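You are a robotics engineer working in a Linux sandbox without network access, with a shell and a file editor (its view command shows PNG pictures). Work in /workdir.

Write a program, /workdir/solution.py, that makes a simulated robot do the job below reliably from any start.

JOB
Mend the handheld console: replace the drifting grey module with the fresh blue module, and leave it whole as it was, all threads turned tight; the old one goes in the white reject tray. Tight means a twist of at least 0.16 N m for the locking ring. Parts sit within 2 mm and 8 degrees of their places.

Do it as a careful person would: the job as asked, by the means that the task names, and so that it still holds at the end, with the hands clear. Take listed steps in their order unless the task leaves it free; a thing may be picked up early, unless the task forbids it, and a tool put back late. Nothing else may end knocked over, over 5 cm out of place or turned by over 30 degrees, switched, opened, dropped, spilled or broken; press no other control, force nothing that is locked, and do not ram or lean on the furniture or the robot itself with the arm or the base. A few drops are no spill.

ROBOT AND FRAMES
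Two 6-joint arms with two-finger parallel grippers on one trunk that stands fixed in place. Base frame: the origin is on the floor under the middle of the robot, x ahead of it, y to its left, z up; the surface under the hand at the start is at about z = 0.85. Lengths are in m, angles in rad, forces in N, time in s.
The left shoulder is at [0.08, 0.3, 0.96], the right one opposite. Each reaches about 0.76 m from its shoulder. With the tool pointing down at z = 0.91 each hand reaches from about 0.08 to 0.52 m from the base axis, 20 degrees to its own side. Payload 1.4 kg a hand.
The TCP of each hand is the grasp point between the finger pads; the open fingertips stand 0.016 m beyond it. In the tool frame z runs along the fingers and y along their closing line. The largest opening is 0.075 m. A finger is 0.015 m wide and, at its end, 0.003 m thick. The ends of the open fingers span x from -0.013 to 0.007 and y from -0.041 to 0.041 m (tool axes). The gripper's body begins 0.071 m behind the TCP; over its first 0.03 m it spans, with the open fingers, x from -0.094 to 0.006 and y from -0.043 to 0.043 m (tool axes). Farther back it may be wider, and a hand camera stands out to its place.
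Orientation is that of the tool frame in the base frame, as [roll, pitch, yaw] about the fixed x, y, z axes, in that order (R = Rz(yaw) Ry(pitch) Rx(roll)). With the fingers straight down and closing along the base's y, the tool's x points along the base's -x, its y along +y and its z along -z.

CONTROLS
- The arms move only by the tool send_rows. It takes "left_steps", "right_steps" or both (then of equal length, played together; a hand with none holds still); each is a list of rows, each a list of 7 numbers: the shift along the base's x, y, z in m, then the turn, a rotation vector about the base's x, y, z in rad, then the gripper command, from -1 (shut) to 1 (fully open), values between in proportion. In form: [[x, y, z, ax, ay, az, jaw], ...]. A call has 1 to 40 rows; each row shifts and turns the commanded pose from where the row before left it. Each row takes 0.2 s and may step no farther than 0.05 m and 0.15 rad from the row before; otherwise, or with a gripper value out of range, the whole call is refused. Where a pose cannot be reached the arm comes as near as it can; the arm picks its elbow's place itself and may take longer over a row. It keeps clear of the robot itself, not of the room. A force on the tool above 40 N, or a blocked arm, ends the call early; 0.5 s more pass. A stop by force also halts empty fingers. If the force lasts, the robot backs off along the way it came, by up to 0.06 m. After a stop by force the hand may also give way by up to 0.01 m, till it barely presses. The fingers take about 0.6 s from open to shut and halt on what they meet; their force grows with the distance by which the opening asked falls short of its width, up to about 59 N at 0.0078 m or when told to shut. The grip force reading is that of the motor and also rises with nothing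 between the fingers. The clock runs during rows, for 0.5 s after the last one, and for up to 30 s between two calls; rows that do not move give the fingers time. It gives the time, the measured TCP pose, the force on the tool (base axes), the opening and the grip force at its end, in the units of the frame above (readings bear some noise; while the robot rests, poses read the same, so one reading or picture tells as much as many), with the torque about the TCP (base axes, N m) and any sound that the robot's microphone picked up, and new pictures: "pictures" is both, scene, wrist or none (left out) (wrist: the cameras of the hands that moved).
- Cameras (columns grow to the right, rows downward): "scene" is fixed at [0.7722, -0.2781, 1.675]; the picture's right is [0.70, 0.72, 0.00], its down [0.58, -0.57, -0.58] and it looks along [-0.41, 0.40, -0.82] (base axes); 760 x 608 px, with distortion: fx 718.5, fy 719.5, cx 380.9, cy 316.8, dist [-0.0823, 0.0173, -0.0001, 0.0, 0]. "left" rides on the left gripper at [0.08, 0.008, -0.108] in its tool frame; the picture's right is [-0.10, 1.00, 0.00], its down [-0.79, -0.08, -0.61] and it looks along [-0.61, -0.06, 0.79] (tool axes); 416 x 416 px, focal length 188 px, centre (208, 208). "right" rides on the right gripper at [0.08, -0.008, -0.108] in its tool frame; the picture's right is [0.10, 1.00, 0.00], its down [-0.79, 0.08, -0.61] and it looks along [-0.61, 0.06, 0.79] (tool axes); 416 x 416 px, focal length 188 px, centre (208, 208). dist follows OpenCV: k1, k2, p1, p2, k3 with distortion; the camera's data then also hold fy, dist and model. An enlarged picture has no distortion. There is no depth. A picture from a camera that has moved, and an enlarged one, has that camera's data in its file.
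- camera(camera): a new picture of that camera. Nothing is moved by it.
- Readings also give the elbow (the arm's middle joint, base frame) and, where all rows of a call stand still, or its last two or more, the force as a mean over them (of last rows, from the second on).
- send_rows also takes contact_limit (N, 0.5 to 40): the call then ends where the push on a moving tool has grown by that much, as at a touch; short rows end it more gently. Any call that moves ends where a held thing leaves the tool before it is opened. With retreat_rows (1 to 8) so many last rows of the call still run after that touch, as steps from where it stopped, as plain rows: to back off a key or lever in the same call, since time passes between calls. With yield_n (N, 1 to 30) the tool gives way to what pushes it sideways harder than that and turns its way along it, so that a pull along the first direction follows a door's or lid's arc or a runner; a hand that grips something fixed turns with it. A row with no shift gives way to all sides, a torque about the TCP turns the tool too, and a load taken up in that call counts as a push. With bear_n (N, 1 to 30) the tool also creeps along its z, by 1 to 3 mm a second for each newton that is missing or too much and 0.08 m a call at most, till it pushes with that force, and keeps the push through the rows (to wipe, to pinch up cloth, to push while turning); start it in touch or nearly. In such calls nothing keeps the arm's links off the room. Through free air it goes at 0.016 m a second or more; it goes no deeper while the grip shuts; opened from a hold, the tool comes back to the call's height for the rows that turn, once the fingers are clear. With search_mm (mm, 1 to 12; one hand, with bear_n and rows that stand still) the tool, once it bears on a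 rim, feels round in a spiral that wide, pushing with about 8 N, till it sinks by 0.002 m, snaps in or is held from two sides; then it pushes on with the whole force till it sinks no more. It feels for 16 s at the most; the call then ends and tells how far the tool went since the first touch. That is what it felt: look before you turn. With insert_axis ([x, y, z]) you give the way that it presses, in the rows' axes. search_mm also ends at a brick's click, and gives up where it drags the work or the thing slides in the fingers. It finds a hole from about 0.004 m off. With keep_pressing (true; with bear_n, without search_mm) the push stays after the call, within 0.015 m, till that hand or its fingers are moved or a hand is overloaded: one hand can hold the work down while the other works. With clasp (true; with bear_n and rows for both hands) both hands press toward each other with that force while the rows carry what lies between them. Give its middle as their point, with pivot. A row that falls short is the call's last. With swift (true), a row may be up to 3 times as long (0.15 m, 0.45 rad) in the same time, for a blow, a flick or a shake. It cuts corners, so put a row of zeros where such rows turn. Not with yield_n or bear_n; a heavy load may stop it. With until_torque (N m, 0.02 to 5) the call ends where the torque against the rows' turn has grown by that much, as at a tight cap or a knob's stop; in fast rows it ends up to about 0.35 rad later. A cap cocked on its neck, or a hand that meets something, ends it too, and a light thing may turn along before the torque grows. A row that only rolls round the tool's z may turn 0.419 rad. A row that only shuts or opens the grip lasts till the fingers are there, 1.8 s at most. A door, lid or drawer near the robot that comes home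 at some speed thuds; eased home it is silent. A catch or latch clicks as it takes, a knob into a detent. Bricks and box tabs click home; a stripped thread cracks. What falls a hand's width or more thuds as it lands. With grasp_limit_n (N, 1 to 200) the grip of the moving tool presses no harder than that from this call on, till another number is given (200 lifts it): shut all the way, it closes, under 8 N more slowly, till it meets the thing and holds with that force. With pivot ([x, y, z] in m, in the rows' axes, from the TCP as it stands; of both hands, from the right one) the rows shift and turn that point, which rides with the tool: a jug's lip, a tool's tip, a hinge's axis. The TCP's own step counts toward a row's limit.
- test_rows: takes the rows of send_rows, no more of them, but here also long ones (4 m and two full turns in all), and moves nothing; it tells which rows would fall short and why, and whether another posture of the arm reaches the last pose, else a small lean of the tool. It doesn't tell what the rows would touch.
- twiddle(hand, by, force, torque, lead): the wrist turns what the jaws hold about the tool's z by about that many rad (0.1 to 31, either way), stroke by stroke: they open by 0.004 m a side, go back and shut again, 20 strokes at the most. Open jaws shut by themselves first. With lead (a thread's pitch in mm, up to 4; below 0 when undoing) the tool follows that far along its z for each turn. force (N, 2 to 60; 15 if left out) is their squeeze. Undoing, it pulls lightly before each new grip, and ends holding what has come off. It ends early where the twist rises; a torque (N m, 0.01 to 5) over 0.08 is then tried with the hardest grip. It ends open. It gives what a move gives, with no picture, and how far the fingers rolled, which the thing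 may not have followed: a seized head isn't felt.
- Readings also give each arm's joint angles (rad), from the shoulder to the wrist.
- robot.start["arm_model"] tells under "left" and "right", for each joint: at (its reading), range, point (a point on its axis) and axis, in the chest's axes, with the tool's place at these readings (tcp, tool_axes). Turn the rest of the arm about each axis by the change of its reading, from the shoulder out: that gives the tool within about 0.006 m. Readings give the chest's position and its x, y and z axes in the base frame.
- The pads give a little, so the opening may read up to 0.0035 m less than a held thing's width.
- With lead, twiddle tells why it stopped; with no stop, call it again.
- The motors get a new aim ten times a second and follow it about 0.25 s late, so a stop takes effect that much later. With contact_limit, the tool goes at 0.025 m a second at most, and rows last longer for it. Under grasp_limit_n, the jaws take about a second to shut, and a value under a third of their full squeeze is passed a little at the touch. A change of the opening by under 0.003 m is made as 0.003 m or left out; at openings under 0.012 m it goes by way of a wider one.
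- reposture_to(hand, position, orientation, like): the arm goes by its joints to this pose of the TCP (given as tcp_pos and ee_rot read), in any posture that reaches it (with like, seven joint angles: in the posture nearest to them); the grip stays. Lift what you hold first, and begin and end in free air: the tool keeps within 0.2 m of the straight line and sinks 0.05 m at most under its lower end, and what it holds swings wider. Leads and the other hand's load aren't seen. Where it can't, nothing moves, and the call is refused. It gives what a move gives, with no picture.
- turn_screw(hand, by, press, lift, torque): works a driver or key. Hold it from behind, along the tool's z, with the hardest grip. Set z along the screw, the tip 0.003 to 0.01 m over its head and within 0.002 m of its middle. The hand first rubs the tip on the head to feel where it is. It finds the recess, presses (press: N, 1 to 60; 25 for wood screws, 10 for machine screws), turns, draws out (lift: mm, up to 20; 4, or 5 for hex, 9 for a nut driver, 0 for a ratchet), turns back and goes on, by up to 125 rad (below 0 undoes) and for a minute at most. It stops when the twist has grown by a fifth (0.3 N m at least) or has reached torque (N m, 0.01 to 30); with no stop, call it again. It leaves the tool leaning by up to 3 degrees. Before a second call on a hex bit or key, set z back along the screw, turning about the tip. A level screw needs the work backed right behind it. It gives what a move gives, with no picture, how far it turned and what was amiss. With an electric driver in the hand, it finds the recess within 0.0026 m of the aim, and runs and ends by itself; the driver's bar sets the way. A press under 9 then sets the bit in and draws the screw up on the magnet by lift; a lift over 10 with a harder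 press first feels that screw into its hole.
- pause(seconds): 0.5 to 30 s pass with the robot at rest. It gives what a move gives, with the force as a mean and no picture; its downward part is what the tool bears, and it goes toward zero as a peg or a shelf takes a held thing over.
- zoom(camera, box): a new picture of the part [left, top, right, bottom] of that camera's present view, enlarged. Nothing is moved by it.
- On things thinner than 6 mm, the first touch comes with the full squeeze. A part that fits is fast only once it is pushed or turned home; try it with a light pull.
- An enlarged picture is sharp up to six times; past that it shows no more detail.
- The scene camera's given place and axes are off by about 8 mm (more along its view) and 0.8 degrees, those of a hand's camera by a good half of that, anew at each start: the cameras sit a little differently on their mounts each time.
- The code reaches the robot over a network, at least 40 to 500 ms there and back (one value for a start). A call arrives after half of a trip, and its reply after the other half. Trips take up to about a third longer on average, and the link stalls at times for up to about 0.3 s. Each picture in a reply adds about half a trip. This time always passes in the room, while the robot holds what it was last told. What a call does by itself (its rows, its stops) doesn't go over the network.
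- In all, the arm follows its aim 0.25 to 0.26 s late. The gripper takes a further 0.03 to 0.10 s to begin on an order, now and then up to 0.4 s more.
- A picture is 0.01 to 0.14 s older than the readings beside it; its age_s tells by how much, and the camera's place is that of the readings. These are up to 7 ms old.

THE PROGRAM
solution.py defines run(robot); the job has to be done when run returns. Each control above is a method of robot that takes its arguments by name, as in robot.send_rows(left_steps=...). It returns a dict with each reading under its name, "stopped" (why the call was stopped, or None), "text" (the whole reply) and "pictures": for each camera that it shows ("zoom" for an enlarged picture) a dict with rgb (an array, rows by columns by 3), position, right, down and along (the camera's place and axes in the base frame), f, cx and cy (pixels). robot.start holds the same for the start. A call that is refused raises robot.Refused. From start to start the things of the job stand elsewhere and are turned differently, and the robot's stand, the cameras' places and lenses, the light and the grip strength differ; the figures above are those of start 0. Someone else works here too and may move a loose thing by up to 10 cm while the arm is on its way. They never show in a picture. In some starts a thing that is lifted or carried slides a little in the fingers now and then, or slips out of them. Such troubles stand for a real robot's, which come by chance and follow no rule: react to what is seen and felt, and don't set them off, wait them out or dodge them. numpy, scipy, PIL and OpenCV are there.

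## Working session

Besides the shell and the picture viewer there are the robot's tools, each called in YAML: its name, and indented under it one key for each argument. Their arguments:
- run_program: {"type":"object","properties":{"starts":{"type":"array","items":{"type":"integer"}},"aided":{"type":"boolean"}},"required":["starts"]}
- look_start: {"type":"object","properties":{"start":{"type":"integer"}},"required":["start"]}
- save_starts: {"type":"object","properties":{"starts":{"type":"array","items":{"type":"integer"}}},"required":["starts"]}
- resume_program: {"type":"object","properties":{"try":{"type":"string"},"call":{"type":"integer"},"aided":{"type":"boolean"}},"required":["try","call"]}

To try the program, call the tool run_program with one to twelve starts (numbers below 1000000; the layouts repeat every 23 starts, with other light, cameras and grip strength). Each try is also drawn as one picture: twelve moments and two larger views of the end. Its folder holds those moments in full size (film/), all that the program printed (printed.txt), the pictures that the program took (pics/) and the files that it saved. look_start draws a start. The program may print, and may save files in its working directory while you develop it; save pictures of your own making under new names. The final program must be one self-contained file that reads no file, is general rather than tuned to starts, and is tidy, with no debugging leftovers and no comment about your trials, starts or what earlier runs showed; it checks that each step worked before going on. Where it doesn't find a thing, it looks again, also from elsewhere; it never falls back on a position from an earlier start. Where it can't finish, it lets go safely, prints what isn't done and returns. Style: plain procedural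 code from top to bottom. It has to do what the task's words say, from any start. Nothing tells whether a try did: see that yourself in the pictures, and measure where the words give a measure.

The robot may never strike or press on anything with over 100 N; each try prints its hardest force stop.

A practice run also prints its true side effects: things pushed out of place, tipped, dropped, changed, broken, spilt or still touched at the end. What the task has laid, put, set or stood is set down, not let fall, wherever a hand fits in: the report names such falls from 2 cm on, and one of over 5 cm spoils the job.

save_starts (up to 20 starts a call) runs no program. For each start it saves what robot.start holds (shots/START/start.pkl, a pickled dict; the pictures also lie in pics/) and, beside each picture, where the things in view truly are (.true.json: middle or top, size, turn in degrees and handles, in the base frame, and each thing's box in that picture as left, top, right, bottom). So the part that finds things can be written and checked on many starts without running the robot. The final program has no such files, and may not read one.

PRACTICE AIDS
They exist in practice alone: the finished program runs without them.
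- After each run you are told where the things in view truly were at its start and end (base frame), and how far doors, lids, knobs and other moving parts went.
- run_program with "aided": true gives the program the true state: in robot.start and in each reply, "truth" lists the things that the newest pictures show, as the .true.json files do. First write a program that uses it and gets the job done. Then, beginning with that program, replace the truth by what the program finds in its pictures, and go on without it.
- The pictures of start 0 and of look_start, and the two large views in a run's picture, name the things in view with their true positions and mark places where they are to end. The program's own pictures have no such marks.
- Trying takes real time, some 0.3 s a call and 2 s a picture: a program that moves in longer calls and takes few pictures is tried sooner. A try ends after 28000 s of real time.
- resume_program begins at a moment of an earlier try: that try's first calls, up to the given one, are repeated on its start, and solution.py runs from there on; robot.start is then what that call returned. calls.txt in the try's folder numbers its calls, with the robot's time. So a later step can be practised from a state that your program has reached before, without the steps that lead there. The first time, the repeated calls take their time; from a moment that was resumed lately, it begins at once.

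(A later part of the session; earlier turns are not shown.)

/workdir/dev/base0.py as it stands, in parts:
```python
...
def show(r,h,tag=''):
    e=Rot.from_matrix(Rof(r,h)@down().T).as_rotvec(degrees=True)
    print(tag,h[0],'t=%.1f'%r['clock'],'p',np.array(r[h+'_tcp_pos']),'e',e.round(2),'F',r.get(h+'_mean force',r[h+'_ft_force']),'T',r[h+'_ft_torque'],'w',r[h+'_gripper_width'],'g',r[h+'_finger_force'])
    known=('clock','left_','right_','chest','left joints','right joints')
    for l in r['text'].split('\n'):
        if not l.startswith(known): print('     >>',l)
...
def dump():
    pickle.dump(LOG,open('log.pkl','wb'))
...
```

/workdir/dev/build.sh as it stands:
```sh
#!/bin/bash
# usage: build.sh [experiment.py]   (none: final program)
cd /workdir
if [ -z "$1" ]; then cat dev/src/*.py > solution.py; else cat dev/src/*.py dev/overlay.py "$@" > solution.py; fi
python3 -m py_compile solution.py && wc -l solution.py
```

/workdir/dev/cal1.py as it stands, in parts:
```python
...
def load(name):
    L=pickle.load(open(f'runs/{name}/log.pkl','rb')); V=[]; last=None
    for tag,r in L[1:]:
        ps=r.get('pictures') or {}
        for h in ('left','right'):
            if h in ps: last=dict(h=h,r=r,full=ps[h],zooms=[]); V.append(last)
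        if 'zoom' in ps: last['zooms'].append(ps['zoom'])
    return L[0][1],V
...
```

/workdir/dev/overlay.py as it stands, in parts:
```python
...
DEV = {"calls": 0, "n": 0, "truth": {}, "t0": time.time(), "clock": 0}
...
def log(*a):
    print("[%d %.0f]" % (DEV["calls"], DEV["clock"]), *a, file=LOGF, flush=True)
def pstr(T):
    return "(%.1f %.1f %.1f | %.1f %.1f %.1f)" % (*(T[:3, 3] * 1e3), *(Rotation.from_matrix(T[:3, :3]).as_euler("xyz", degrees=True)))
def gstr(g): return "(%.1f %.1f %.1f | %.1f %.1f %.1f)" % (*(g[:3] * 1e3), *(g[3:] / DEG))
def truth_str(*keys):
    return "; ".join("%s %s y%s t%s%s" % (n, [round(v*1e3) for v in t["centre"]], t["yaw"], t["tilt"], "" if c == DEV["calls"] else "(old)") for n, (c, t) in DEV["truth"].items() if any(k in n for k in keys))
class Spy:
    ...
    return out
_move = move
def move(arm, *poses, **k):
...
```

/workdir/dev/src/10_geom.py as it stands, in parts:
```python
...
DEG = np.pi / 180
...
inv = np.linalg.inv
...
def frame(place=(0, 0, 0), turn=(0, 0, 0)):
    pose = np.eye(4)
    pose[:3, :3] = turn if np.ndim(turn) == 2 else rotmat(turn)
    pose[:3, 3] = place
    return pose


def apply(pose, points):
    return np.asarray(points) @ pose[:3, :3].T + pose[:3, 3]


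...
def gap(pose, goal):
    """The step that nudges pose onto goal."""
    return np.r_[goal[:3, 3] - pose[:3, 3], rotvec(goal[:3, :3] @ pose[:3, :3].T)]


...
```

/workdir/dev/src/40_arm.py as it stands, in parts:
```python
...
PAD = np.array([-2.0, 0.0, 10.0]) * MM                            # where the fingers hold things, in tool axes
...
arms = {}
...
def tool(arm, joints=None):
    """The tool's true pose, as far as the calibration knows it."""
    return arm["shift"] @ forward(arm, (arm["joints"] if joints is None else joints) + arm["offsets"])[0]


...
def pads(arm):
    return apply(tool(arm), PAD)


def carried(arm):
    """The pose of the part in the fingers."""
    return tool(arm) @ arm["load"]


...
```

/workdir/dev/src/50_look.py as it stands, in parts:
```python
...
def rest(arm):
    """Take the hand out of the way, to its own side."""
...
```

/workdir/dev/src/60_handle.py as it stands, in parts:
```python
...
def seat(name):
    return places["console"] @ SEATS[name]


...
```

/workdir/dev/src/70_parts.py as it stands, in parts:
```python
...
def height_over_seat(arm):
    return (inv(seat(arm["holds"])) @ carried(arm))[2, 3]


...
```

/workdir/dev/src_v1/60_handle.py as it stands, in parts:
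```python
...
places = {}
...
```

```bash
cd /workdir && cat dev/src/60_handle.py
```

```text
# ---------------------------------------------------------------- finding loose things

LIKENESS = {CAP: (None, 0.05), COVER: ("orange", 0.14), RING: ("gold", 0.08), OLD: (None, 0.05), NEW: ("blue", 0.05)}
ROUND = (CAP, RING)


def middle(name, pose):
    return apply(pose, np.array(GRIPS[name][0]) * MM * [1, 1, 0.7])


def locate(arm, name, guesses, span=0.015):
    """Look closely for a part at these rough poses. Tells whether it is there."""
    picture = close_up(arm, middle(name, guesses[0]), LIKENESS[name][1] + span)
    pose, quality = recognise(picture, SHAPES[name], guesses, [0.005, 0.005, 0.002, 0.02, 0.02, 0.1], fingers(arm), span)
    if quality > 0.6:
        places[name] = upright(pose)
    return quality > 0.6


def table_map(arm, picture):
    """A grid of points on the table, and which of them the picture shows to be bare."""
    console = upright(places["console"], TABLE)
    xs, ys = np.meshgrid(np.arange(-0.2, 0.2, 0.002), np.arange(-0.42, 0.42, 0.002), indexing="ij")
    points = apply(console, np.stack([xs, ys, 0 * xs], -1))
    pixels = project(picture, points).astype(np.float32) - 0.5
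    seen = (pixels > 2).all(2) & (pixels < [picture["smooth"].shape[1] - 2, project(picture, pads(arm))[1] - 8]).all(2)
    top = cv2.remap(picture["smooth"], pixels, None, cv2.INTER_LINEAR, borderMode=cv2.BORDER_REPLICATE)
    contrast = cv2.morphologyEx(np.log(cv2.GaussianBlur(top, (0, 0), 1.5) + 20), cv2.MORPH_GRADIENT, np.ones((5, 5)))
    outside = np.maximum(np.abs(xs + 0.012) - 0.05, np.abs(ys + 0.091) - 0.118)
    _, labels, sizes, _ = cv2.connectedComponentsWithStats(np.uint8(seen & (contrast.max(2) < 0.35) & (outside > 0)), None, None, None, 4)
    wide = [label for label in range(1, len(sizes)) if sizes[label, 4] * 0.002 ** 2 > 0.011 or
            (sizes[label, 4] > 300 and (outside[labels == label] < 0.02).any())]
    return points, np.isin(labels, wide)


def bare_spots(arm, wish, room):
    """Places on the table with this much room about them, those nearest to wish first (console axes)."""
    wish = apply(places["console"], [*wish, 0])
    points, bare = table_map(arm, survey(arm, wish))
    size = 2 * np.round(np.array(room) / 0.002).astype(int)[::-1] + 1
    crowding = cv2.boxFilter(np.float32(~bare), -1, tuple(map(int, size)), normalize=False)
    cost = (norm(points[..., :2] - wish[:2], axis=2) + 0.01 * crowding)[::4, ::4]
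    return [frame(points[::4, ::4].reshape(-1, 3)[index], places["console"][:3, :3])
            for index in np.argsort(cost, None)[:150]]


def hints(picture, name):
    """Spots where the picture shows something of a part's colour and size."""
    colour, size = LIKENESS[name]
    spots = [spot for spot, sides, _ in patches(picture, colour_map(picture, colour) > 0.35, TABLE + 0.006)
             if size / 7 < sides[1] < size]
    return [spot for spot in spots if 0.2 < spot[0] < 0.62 and abs(spot[1]) < 0.55]


def search(name):
    """Look for a loose part, first where it was last seen and then all over the table."""
    last = places.pop(name, places["console"])[:3, 3]
    first = sorted(hints(overview(), name), key=lambda spot: norm(spot - last))[:2]
    for arm, picture in surveys(first):
        for spot in sorted(hints(picture, name), key=lambda spot: norm(spot - last))[:4]:
            turns = [0] if name in ROUND else range(0, 360, 12)
            if locate(arm, name, [frame([*spot[:2], TABLE], UP * turn * DEG) for turn in turns], 0.025):
                return
    raise Trouble(f"the {name} was not found")


def tray_in(picture):
    """The middle of the white tray with the red lettering, or None."""
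    red, green, blue = np.moveaxis(picture["smooth"], 2, 0)
    trays = []
    for spot, sides, outline in patches(picture, colour_map(picture, "white") > 0.75, TABLE + 0.005):
        inside = cv2.erode(cv2.fillConvexPoly(np.zeros(red.shape, np.uint8), outline, 1), np.ones((5, 5))) > 0
        if 0.075 < sides[0] and sides[1] < 0.125 and inside.sum() > 200:
            redness = red[inside] / (green[inside] + 1)
            if np.percentile(redness, 98) > np.median(redness) + 0.08:
                trays.append((np.median(blue[inside] / (red[inside] + 1)), spot))
    return max(trays, key=lambda tray: tray[0])[1] if trays else None


def find_tray():
    right = arms["right"]
    first = places.get("tray", places["console"] @ frame([0, -0.29, 0]))[:3, 3]
    for point in [first, first - [0.06, 0, 0], first + [0.06, 0, 0], *(p for p in LOOKOUTS if p[1] < 0.1)]:
        spot = tray_in(survey(right, point))
        if spot is not None:
            places["tray"] = frame([*spot[:2], TABLE + 0.004])
            return
    raise Trouble("the reject tray was not found")


# ---------------------------------------------------------------- picking up and setting down

HOVER = 0.04
CARRY = TABLE + 0.044
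GRIPS = {   # where the pads go on each part (mm), the least and the most that it reads across (mm), the squeeze (N)
    CAP: ((0, 0, 15.5), 6, 21, 20),
    COVER: ((-12, 0, 14), 50, 56, 200),
    RING: ((0, 0, 12.5), 41, 47, 200),
    OLD: ((0, 0, 15), 12, 22, 200),
    NEW: ((0, 0, 15), 12, 22, 200),
}


def seat(name):
    return places["console"] @ SEATS[name]


def holds(name, yaws=(0,)):
    """The tool's poses in a part's axes at which it can be held, the most upright first."""
    return [hand_at(np.array(GRIPS[name][0]) * MM, hand_turn(yaw * DEG, lean * DEG))
            for lean in (14, 20, 26) for yaw in yaws]


def can_hold(arm, hold, poses):
    return all(joints_for(arm, above(pose @ hold, rise), 0.045) is not None for pose in poses for rise in (0, HOVER))


def choose(options, what):
    for option in options:
        return option
    raise Trouble(f"no way was found to {what}")


def clearance(name):
    return GRIPS[name][2] * MM + 0.018


def gripping(arm, name):
    return GRIPS[name][1] * MM < arm["width"] < GRIPS[name][2] * MM


def see_in_hand(arm):
    """Measure how the part lies between the fingers."""
    name, guess = arm["holds"], carried(arm)
    if not gripping(arm, name):
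        raise Trouble(f"the {name} is not in the fingers")
    shape = SHAPES[name]
    if name == CAP:   # rubber, so the grip squashes it
        shape = [hull("dark", piece["points"] / MM * [1, min(1, arm["width"] / 0.018), 1]) for piece in shape]
    picture = close_up(arm, middle(name, guess), LIKENESS[name][1])
    spread = [0.002] * 3 + [0.05] * 3
    pose, quality, _ = fit([picture], shape, guess, spread, fingers(arm), reach=3 * MM)
    if quality < 0.65:
        across, centre = tool(arm)[:3, 1], middle(name, guess)
        guesses = [frame(centre + UP * z, across * tip * DEG) @ shifted(guess, -centre)
                   for z in (0, -0.005) for tip in range(-24, 25, 8)]
        pose, quality = max((pose, quality), recognise(picture, shape, guesses, spread, fingers(arm), 0.008),
                            key=lambda result: result[1])
    if quality > 0.5:
        arm["load"] = inv(tool(arm)) @ pose
    return quality > 0.5


def take_hold(arm, name, hold):
    """Lower the open fingers round a part and shut them."""
    move(arm, places[name] @ hold, pace=0.008, opening=clearance(name))
    set_fingers(arm, 0, grasp_limit_n=GRIPS[name][3])
    if not gripping(arm, name):
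        raise Trouble(f"the fingers did not shut on the {name}")
    arm["load"] = inv(hold)


def let_go(arm, opening=WIDEST):
    """Open the fingers where they are and take them up."""
    arm["holds"] = None
    set_fingers(arm, opening)
    if pads(arm)[2] < CLEAR - 0.02:
        steer(arm, [raised(arm, arm["joints"], 0.03)], 0.008)
        settle(arm)


def pick_up(arm, name, hold):
    make_room(arm, places[name][:3, 3])
    travel(arm, above(places[name] @ hold, HOVER), opening=WIDEST)
    if not locate(arm, name, [places[name]]):
        lost.add(name)
        raise Trouble(f"the {name} was not where it had been")
    take_hold(arm, name, hold)
    arm["holds"] = name
    move(arm, above(tool(arm), 0.015), pace=0.008)
    see_in_hand(arm)


def carry(arm, pose):
    """Take the held part to a pose, low above whatever stands on the table."""
    make_room(arm, pose[:3, 3]) if norm(pose[:2, 3] - places["console"][:2, 3]) > 0.02 else None
    start, goal = tool(arm), pose @ inv(arm["load"])
    stops = [above(start, CARRY - carried(arm)[2, 3]), above(goal, CARRY - pose[2, 3])]
    move(arm, *(stops if norm(gap(start, goal)[:2]) > 0.01 else []), goal)


def set_down(arm, pose):
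    name = arm["holds"]
    carry(arm, above(pose, 0.012))
    see_in_hand(arm)
    lead(arm, above(pose, 0.006) @ inv(arm["load"]), above(pose, -0.004) @ inv(arm["load"]))
    if carried(arm)[2, 3] > pose[2, 3] + 0.007:
        raise Trouble(f"something was in the way of the {name}")
    places[name] = upright(carried(arm), max(carried(arm)[2, 3], pose[2, 3]))
    let_go(arm, clearance(name))


def spot_for(name, takers, near):
    """Bare places for a part beside the console: on its left, or before it where both hands reach."""
    room = (0.07, 0.055) if name == COVER else (0.035, 0.045)
    return bare_spots(takers[0], (0.05, 0.13) if near else (-0.1, -0.09), room)


def move_over(name, taker):
    """Turn a part on the table, or pass it toward the other hand, so that this hand can then take it."""
    yaws = (0, 180) if name == COVER else (0, 180, 90, -90)
    for arm in (taker, other(taker)):
        possible = [hold for hold in holds(name, yaws) if can_hold(arm, hold, [places[name]])]
        if possible:
            break
    spots = spot_for(name, [arm], arm is taker and arm["name"] == "left")
    goals = [spot @ frame(turn=UP * turn * DEG) for spot in spots[::10] for turn in (0, -30, 30, -60, 60, -85, 85)]
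    hold, goal = choose(((hold, goal) for goal in goals if any(can_hold(taker, h, [goal]) for h in holds(name))
                         for hold in possible if can_hold(arm, hold, [goal])), f"move the {name}")
    pick_up(arm, name, hold)
    set_down(arm, goal)


def fetch(arm, name, goal, yaws=(0,)):
    """Get a loose part into this hand, in a hold in which it can be brought to the goal."""
    for _ in range(4):
        if name in lost:
            search(name)
            lost.discard(name)
        hold = next((hold for hold in holds(name, yaws) if can_hold(arm, hold, [places[name], goal(hold)])), None)
        if hold is not None:
            return pick_up(arm, name, hold)
        move_over(name, arm)
    raise Trouble(f"the {name} could not be taken")
```

```bash
cd /workdir && cat dev/src/70_parts.py dev/src/80_run.py; cat dev/fm.py
```

```text
# ---------------------------------------------------------------- taking the console apart

STROKE = (-55 * DEG, 35 * DEG)


def reach_for(arm, name):
    """Hold the console, and shut the fingers on a part that sits on it."""
    hold = choose((hold for hold in holds(name) if can_hold(arm, hold, [seat(name)])), f"reach the {name}")
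    hold_console()
    travel(arm, above(seat(name) @ hold, HOVER), opening=WIDEST)
    look_at_console(arm)
    places[name] = seat(name)
    take_hold(arm, name, hold)


def pull(arm, name, lifts):
    """Pull upward, harder each time. Tells whether the part has come away."""
    start, height = arm["aim"], tool(arm)[2, 3]
    for lift in lifts:
        play(arm, line(arm, arm["aim"], raised(arm, start, lift), 0.004))
        if tool(arm)[2, 3] - height > 0.45 * lift:
            seated.discard(name)
            arm["holds"] = name
            return True
    play(arm, ramp(arm["aim"], start, 4))
    return False


def swing(arm, last, pace=0.12):
    """Turn the hand about the socket's axis, to this angle."""
    angles = np.linspace(arm["angle"], last, int(abs(last - arm["angle"]) / pace) + 2)
    path = [reach(arm, places["console"] @ frame(turn=UP * angle) @ inv(arm["load"])) for angle in angles]
    play(arm, [within_range(arm, b + FRICTION * np.tanh((b - a) / (0.02 * pace))) for a, b in zip(path, path[1:])])
    arm["angle"] = last


def new_grip(arm, angle):
    """Open the fingers round the ring, go back to this angle and shut them again."""
    set_fingers(arm, clearance(RING))
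    swing(arm, angle)
    set_fingers(arm, 0)
    if not gripping(arm, RING):
        raise Trouble("the fingers did not shut on the locking ring")


def unscrew(arm):
    arm["angle"] = 0.0
    for stroke in range(12):
        new_grip(arm, STROKE[0])
        swing(arm, STROKE[1], 0.12 if stroke else 0.06)
        if stroke > 2 and pull(arm, RING, [0.018]):
            return True
    return False


def take_off(name):
    """Take a part off the console and lay it on the table."""
    left = arms["left"]
    if name not in spots and not left["holds"]:
        wanted = spot_for(name, [arms["right"] if name == OLD else left], name != OLD)
        spots[name] = choose((spot for spot in wanted if can_hold(left, holds(name)[0], [spot])), f"lay the {name} aside")
    if name in seated:
        reach_for(left, name)
        if not (unscrew(left) if name == RING else pull(left, name, (0.03, 0.042, 0.054, 0.066, 0.08))):
            raise Trouble(f"the {name} did not come off")
    if not left["holds"]:
        fetch(left, name, lambda hold: spots[name])
    set_down(left, spots[name])


def reject_old_module():
    right = arms["right"]
    if not right["holds"]:
        find_tray()
        fetch(right, OLD, lambda hold: frame(places["tray"][:3, 3], places[OLD][:3, :3]), (0, 90, -90, 180))
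    set_down(right, frame(places["tray"][:3, 3], upright(carried(right))[:3, :3]))
    find_tray()
    if not locate(right, OLD, [places[OLD]]) or norm(places[OLD][:2, 3] - places["tray"][:2, 3]) > 0.03:
        lost.add(OLD)
        raise Trouble("the grey module is not in the reject tray")


# ---------------------------------------------------------------- putting it together

ENTRIES = {   # the edge that leads (mm), the tilt about x and y (degrees), and how far off it is first set down (mm)
    NEW: ((-10.5, 11), (-5.5, -5.5), (3, -3)),
    RING: ((-19.5, 0), (0, -5), (-1.5, 0)),
    COVER: ((-62, 27), (-3, -2), (-2, 2)),
}
ENTERED = {NEW: 3.8 * MM, RING: 3.4 * MM, COVER: 1.8 * MM, CAP: 4.7 * MM}   # no higher than this above the seat
PUSHES = {NEW: (25, 30, 34), COVER: (25, 30, 34), CAP: (13, 18, 23)}


def over_seat(arm, offset):
    """The tool's pose with the held part so far from its seat."""
    return seat(arm["holds"]) @ frame(np.array(offset) * MM) @ inv(arm["load"])


def height_over_seat(arm):
    return (inv(seat(arm["holds"])) @ carried(arm))[2, 3]


def slide_in(arm):
    """Set the part down tilted and a little off, slide its low edge against its stop, and lay it flat."""
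    toe, tilt, start = (np.r_[values, 0] for values in ENTRIES[arm["holds"]])
    way = apply(places["console"], -start / norm(start)) - places["console"][:3, 3]

    def pose(offset, share):
        return (places["console"] @ frame((toe + offset) * MM, tilt * share * DEG) @ frame(-toe * MM)
                @ inv(arm["load"]))

    move(arm, pose(start + 10 * UP, 1), pace=0.008)
    work(arm, [(pose(start + 2.5 * UP, 1), 0 * UP, 6), (pose(start + 2.5 * UP, 1), -3.5 * UP, 3),
               (pose(2.5 * UP, 1), 3.6 * way - 3.5 * UP, 8), (pose(1.5 * UP, 0), 2.2 * way - 4.5 * UP, 7),
               (pose(1.5 * UP, 0), -2 * UP, 3)])


def feel_for_stick(arm):
    """Lower the cap onto the stick, and circle lightly on its tip until it drops."""
    move(arm, over_seat(arm, [0, 0, 11]), pace=0.008)
    work(arm, [(over_seat(arm, [0, 0, 3.5]), 0 * UP, 7), (over_seat(arm, [0, 0, 3.5]), -UP, 2)])
    for radius in (1.5, 3, 4.5):
        if height_over_seat(arm) > ENTERED[CAP]:
            work(arm, [(over_seat(arm, [x, y, 3.5]), -UP, 1) for x, y in [*circle(radius, count=12), (0, 0)]])
    work(arm, [(over_seat(arm, [0, 0, 2]), -2 * UP, 3)])


def push_home(arm):
    """Push straight down, harder each time. Tells whether the part snapped in."""
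    for force in PUSHES[arm["holds"]]:
        work(arm, [(over_seat(arm, [0, 0, 0]), -force * UP, 8)])
        snapped = "snap" in arm["news"]
        if snapped or arm["push"] > 31:
            break
    work(arm, [(over_seat(arm, [0, 0, 0]), 0 * UP, 10)])
    return snapped


def tighten(arm):
    """Turn the ring down in short steps until the twist has grown well beyond the wrist's friction."""
    arm["angle"], twists = 0.0, []
    for _ in range(11):
        new_grip(arm, STROKE[1])
        for angle in np.linspace(STROKE[1], STROKE[0], 12)[1:]:
            swing(arm, angle, 0.05)
            twists.append(arm["twist"])
            if len(twists) > 6 and np.mean(twists[-2:]) - np.median(twists[:-2]) > 0.22:
                return True
    return False


def put_on(name):
    """Fetch a part and fix it in its place on the console."""
    left = arms["left"]
    if not left["holds"]:
        fetch(left, name, lambda hold: seat(name))
    hold_console()
    for attempt in range(6):
        carry(left, above(seat(name), 0.016 if name == CAP else 0.03))
        see_in_hand(left)
        look_at_console(left)
        if name == CAP:
            feel_for_stick(left)
        else:
            slide_in(left)
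        if height_over_seat(left) < ENTERED[name] + 0.4 * MM * attempt and (name == RING or push_home(left)):
            break
    else:
        raise Trouble(f"the {name} did not go into its place")
    places[name], left["holds"] = seat(name), None
    if name == RING and not tighten(left):
        raise Trouble("the locking ring did not get tight")
    seated.add(name)
    let_go(left, clearance(name))


# ---------------------------------------------------------------- the job

def recover(arm):
    """After a step has gone wrong: keep a part that is still in the fingers, else open them and lift the hand."""
    name = arm["holds"]
    if name:
        set_fingers(arm, 0)
        if gripping(arm, name):
            return
        places[name] = upright(carried(arm), TABLE)
        lost.add(name)
    if not arm["presses"]:
        let_go(arm, WIDEST if arm["opening"] or arm["width"] > 0.003 else 0)


def persist(step, *arguments):
    """Do a step, trying again where it goes wrong."""
    for tries_left in range(5, -1, -1):
        try:
            return step(*arguments)
        except Trouble:
            if not tries_left:
                raise
        for arm in arms.values():
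            recover(arm)


STEPS = [("find the console", find_console),
         *((f"take off the {name}", take_off, name) for name in (CAP, COVER, RING, OLD)),
         ("put the grey module in the reject tray", reject_old_module),
         *((f"put on the {name}", put_on, name) for name in (NEW, RING, COVER, CAP))]


def run(robot):
    arms.update(left=new_arm(robot, "left"), right=new_arm(robot, "right"))
    seated.update((CAP, COVER, RING, OLD))
    lost.add(NEW)
    for number, (_, *step) in enumerate(STEPS):
        try:
            persist(*step)
        except Trouble as trouble:
            print(f"Stopped because {trouble}. Not done:", "; ".join(words for words, *_ in STEPS[number:]))
            break
    for arm in arms.values():
        rest(arm)
import sys,cv2,numpy as np,glob
run=sys.argv[1]; ids=sys.argv[2:]
fs=sorted(glob.glob(f'/workdir/runs/{run}/fits/*.jpg'))
if len(ids)==1 and ':' in ids[0]:
    a,b=ids[0].split(':'); fs=fs[int(a or 0):int(b) if b else None]
elif ids: fs=[f'/workdir/runs/{run}/fits/{int(i):03d}.jpg' for i in ids]
ims=[cv2.resize(cv2.imread(f),(416,416)) for f in fs]
cols=min(4,len(ims))
while len(ims)%cols: ims.append(ims[0]*0)
im=np.vstack([np.hstack(ims[i:i+cols]) for i in range(0,len(ims),cols)])
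if len(ims)>8: im=cv2.resize(im,None,fx=.75,fy=.75,interpolation=cv2.INTER_AREA)
cv2.imwrite('/tmp/p.png',im)
```

```bash
cd /workdir && cp dev/overlay.py dev/overlay_v1.py && python3 - <<'EOF'
s=open('dev/overlay.py').read()
i=s.index('_move = move')
s=s[:i]+'''def traced(name, show=lambda *a, **k: ""):
    inner = globals()[name]
    def outer(*a, **k):
        try:
            out = inner(*a, **k)
        except Trouble as t:
            if not getattr(t, "logged", False): log("!! TROUBLE in", name, ":", t, "|", truth_all()); t.logged = True; DEV["troubles"].append("%s@%d" % (t, DEV["calls"]))
            raise
        log(name, show(out, *a, **k))
        return out
    globals()[name] = outer
DEV["troubles"] = []
def truth_all(): return truth_str("cap", "cover", "ring", "module", "console")
def armstr(arm): return "%s pads %s w %.1f F %.1f" % (arm["name"][0], (pads(arm) * 1e3).round(1), arm["width"] * 1e3, arm["push"])
def heldstr(arm): return armstr(arm) + (" part " + pstr(carried(arm)) if arm["holds"] else "")
traced("move", lambda o, arm, *p, **k: armstr(arm) + " err " + gstr(gap(p[-1], tool(arm))))
traced("travel", lambda o, arm, p, *a, **k: armstr(arm) + " err " + gstr(gap(p, tool(arm))))
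traced("calibrate", lambda o, arm, *a: "%s %s offs %s mount %s" % (arm["name"], pstr(o), arm["offsets"].round(3), gstr(gap(arm["rated mount"], arm["mount"]))))
traced("look_at_console", lambda o, arm: pstr(places["console"]) + " " + truth_str("console"))
traced("hold_console", lambda o: armstr(arms["right"]))
traced("locate", lambda o, arm, name, *a: "%s %s %s | %s" % (name, o, pstr(places[name]) if name in places else "", truth_str(name.split()[-1])))
traced("see_in_hand", lambda o, arm: "%s %s hold %s | %s" % (o, heldstr(arm), pstr(frame(apply(inv(arm["load"]), PAD), inv(arm["load"])[:3, :3] @ np.diag([-1, 1, -1]))), truth_str(arm["holds"].split()[-1])))
traced("take_hold", lambda o, arm, *a: armstr(arm))
traced("set_down", lambda o, arm, p: pstr(p))
traced("pull", lambda o, arm, *a: "%s %s" % (o, armstr(arm)))
traced("new_grip", lambda o, arm, *a: armstr(arm))
traced("swing", lambda o, arm, a, *b: "%.0f twist %.2f F %.1f" % (a / DEG, arm["twist"], arm["push"]))
traced("slide_in", lambda o, arm: "h %.1f rel %s" % (height_over_seat(arm) * 1e3, pstr(inv(seat(arm["holds"])) @ carried(arm))))
traced("feel_for_stick", lambda o, arm: "h %.1f rel %s" % (height_over_seat(arm) * 1e3, pstr(inv(seat(arm["holds"])) @ carried(arm))))
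traced("push_home", lambda o, arm: "%s h %.1f" % (o, height_over_seat(arm) * 1e3))
for _n in ("find_tray", "search", "move_over", "fetch", "tighten", "unscrew", "carry", "find_console", "let_go", "recover", "rest"):
    traced(_n, lambda o, *a, **k: "%s %s" % ([x if isinstance(x, str) else x["name"] for x in a if isinstance(x, (str, dict))], o))
traced("grips_in", lambda o, p: None if o is None else pstr(o))
traced("tray_in", lambda o, p: "%s %s" % (o, truth_str("reject")))
traced("hints", lambda o, p, n: "%s %s" % (n, np.round(o, 3).tolist()))
def keeping(name):
    inner = globals()[name]
    def outer(*a):
        pic = inner(*a); os.makedirs("wide", exist_ok=True)
        pickle.dump(dict(pic={k: (pic[k].astype(np.float16) if k == "smooth" else pic[k]) for k in ("smooth", "pose", "f", "centre")}, places=places, arm={k: v for k, v in a[0].items() if k != "robot"} if a else None,
                         truth=DEV["last"].get("truth")), open("wide/%03d.pkl" % DEV["calls"], "wb"))
        cv2.imwrite("wide/%03d.jpg" % DEV["calls"], np.clip(pic["smooth"][:, :, ::-1], 0, 255).astype(np.uint8), [1, 90])
        log(name)
        return pic
    globals()[name] = outer
keeping("wide_view"); keeping("overview")
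STATE = ("places", "spots", "seated", "lost")
def checkpoint(name):
    pickle.dump(dict(arms={n: {k: v for k, v in a.items() if k != "robot"} for n, a in arms.items()}, calls=DEV["calls"], world={k: globals()[k] for k in STATE}), open("cp_%s.pkl" % name, "wb"))
def restore(robot, run, name):
    d = pickle.load(open("/workdir/runs/%s/cp_%s.pkl" % (run, name), "rb"))
    for a in d["arms"].values(): a["robot"] = robot
    arms.update(d["arms"])
    for k, v in d["world"].items(): globals()[k].clear(); globals()[k].update(v)
    DEV["calls"] = d["calls"]
def save_pic(name, pic):
    pickle.dump({k: pic[k] for k in ("smooth", "pose", "f", "centre")}, open(name + ".pkl", "wb"))
RESUME, STOP = None, 99
_persist, _run = persist, run
def persist(step, *a):
    n = next(i for i, s in enumerate(ALL_STEPS) if s[1:] == (step, *a))
    if n >= STOP: raise SystemExit
    checkpoint("%d" % n); log("==== STEP", n, ALL_STEPS[n][0], "|", truth_all())
    return _persist(step, *a)
ALL_STEPS = list(STEPS)
def run(robot):
    spy = Spy(robot)
    try:
        if RESUME:
            restore(spy, *RESUME)
            for _, *step in ALL_STEPS[int(RESUME[1]):]: persist(*step)
            for arm in arms.values(): rest(arm)
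        else:
            _run(spy)
    except SystemExit: pass
    except Exception:
        import traceback; tb = traceback.format_exc(); log(tb); print(tb[-900:])
    log("END", truth_all())
    print("clock %.0f calls %d cpu %.0f" % (DEV["clock"], DEV["calls"], time.process_time()), DEV["troubles"])
'''
open('dev/overlay.py','w').write(s)
EOF
echo "" > dev/full.py && dev/build.sh dev/full.py && python3 -c "import solution" && rm -f log.txt; df -h /workdir | tail -1; du -sh runs
```

```text
1425 solution.py
/dev/vda        252G  2.5G   79G   3% /
806M	runs
```

run_program:
  starts: [0]
  aided: true

```text
start 0: the program ran to its end; ended at 308 s after 177 calls; force stops 0; side effects: sponge is still touched; picture: runs/037_start0/film.png
truly, at the start (base frame, m): fresh blue module middle [0.521, 0.292, 0.861], turned 77.0 degrees; console grip cover middle [0.42, 0.111, 0.874], turned -90.0 degrees; console thumb cap middle [0.432, 0.111, 0.887], turned -90.0 degrees; white reject tray top [0.41, -0.185, 0.854], turned -90.0 degrees; spares tray middle [0.41, 0.225, 0.853], turned -90.0 degrees; white reject tray middle [0.41, -0.185, 0.853], turned -90.0 degrees; rubber stamp middle [0.615, 0.335, 0.889], turned -90.0 degrees; board brush middle [0.595, -0.2, 0.867], turned -10.0 degrees; repair ticket middle [0.587, 0.45, 0.85], turned -90.0 degrees; sponge middle [0.6, 0.17, 0.866]; handheld console middle [0.42, 0.02, 0.873], turned -90.0 degrees; ink pad middle [0.7, 0.445, 0.858], turned -90.0 degrees; flux-stained main board middle [0.613, -0.05, 0.854], turned -90.0 degrees; scrap tray middle [0.72, 0.25, 0.867], turned -90.0 degrees; worn joystick module middle [0.723, 0.272, 0.863], turned -90.0 degrees; new joystick module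 middle [0.696, 0.16, 0.863], turned -90.0 degrees
truly, at the end (base frame, m): fresh blue module middle [0.592, 0.256, 0.861], turned -60.0 degrees; locking ring middle [0.521, 0.141, 0.858], turned -33.0 degrees; console grip cover middle [0.459, 0.37, 0.86], turned -90.0 degrees; console thumb cap middle [0.512, 0.234, 0.859], turned -90.0 degrees; drifting grey module middle [0.41, -0.183, 0.865], turned -89.0 degrees; white reject tray top [0.41, -0.185, 0.854], turned -90.0 degrees; rubber stamp middle [0.615, 0.335, 0.889], turned -90.0 degrees; sponge middle [0.6, 0.173, 0.874]; scrap tray middle [0.72, 0.25, 0.867], turned -90.0 degrees; worn joystick module middle [0.723, 0.272, 0.863], turned -90.0 degrees; worn joystick module middle [0.723, 0.233, 0.863], turned -50.0 degrees; white reject tray middle [0.41, -0.185, 0.853], turned -90.0 degrees; new joystick module middle [0.696, 0.16, 0.863], turned -90.0 degrees; spares tray middle [0.41, 0.225, 0.853], turned -90.0 degrees; new joystick module middle [0.696, 0.122, 0.863], turned -90.0 degrees; new thumb cap middle [0.742, 0.16, 0.861], turned -90.0 degrees
Stopped because stopped in row 16 (left hand): the arm was blocked (hand on something outside); the commanded pose is now the measured one. Not done: put on the blue module; put on the locking ring; put on the grip cover; put on the thumb cap
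solution.py", line 1419, in run
    _run(spy)
    ~~~~^^^^^
  File "solution.py", line 1290, in run
    rest(arm)
    ~~~~^^^^^
  File "solution.py", line 1350, in outer
    out = inner(*a, **k)
  File "solution.py", line 685, in rest
    travel(arm, pose)
    ~~~~~~^^^^^^^^^^^
  File "solution.py", line 1350, in outer
    out = inner(*a, **k)
  File "solution.py", line 669, in travel
    steer(arm, goals + [reach(arm, goal)], 0.025, **options)
    ~~~~~^^^^^^^^^^^^^^^^^^^^^^^^^^^^^^^^^^^^^^^^^^^^^^^^^^^
  File "solution.py", line 556, in steer
    play(arm, path + [last], opening)
    ~~~~^^^^^^^^^^^^^^^^^^^^^^^^^^^^^
  File "solution.py", line 512, in play
    raise Trouble(reply["stopped"] or f"a pose was out of the {arm['name']} hand's reach")
<run_path>.Trouble: stopped in row 7 (left hand): the arm was blocked (hand on something outside); the commanded pose is now the measured one

clock 308 calls 177 cpu 19 ['the blue module was not where it had been@159', 'the fingers did not shut on the blue module@170', 'stopped in row 10 (left hand): the arm was blocked (hand on something outside); the commanded pose is now the measured one@174', 'stopped in row 16 (left hand): the arm was blocked (hand on something outside); the commanded pose is now the measured one@176', 'stopped in row 7 (left hand): the arm was blocked (hand on something outside); the commanded pose is now the measured one@177']
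```

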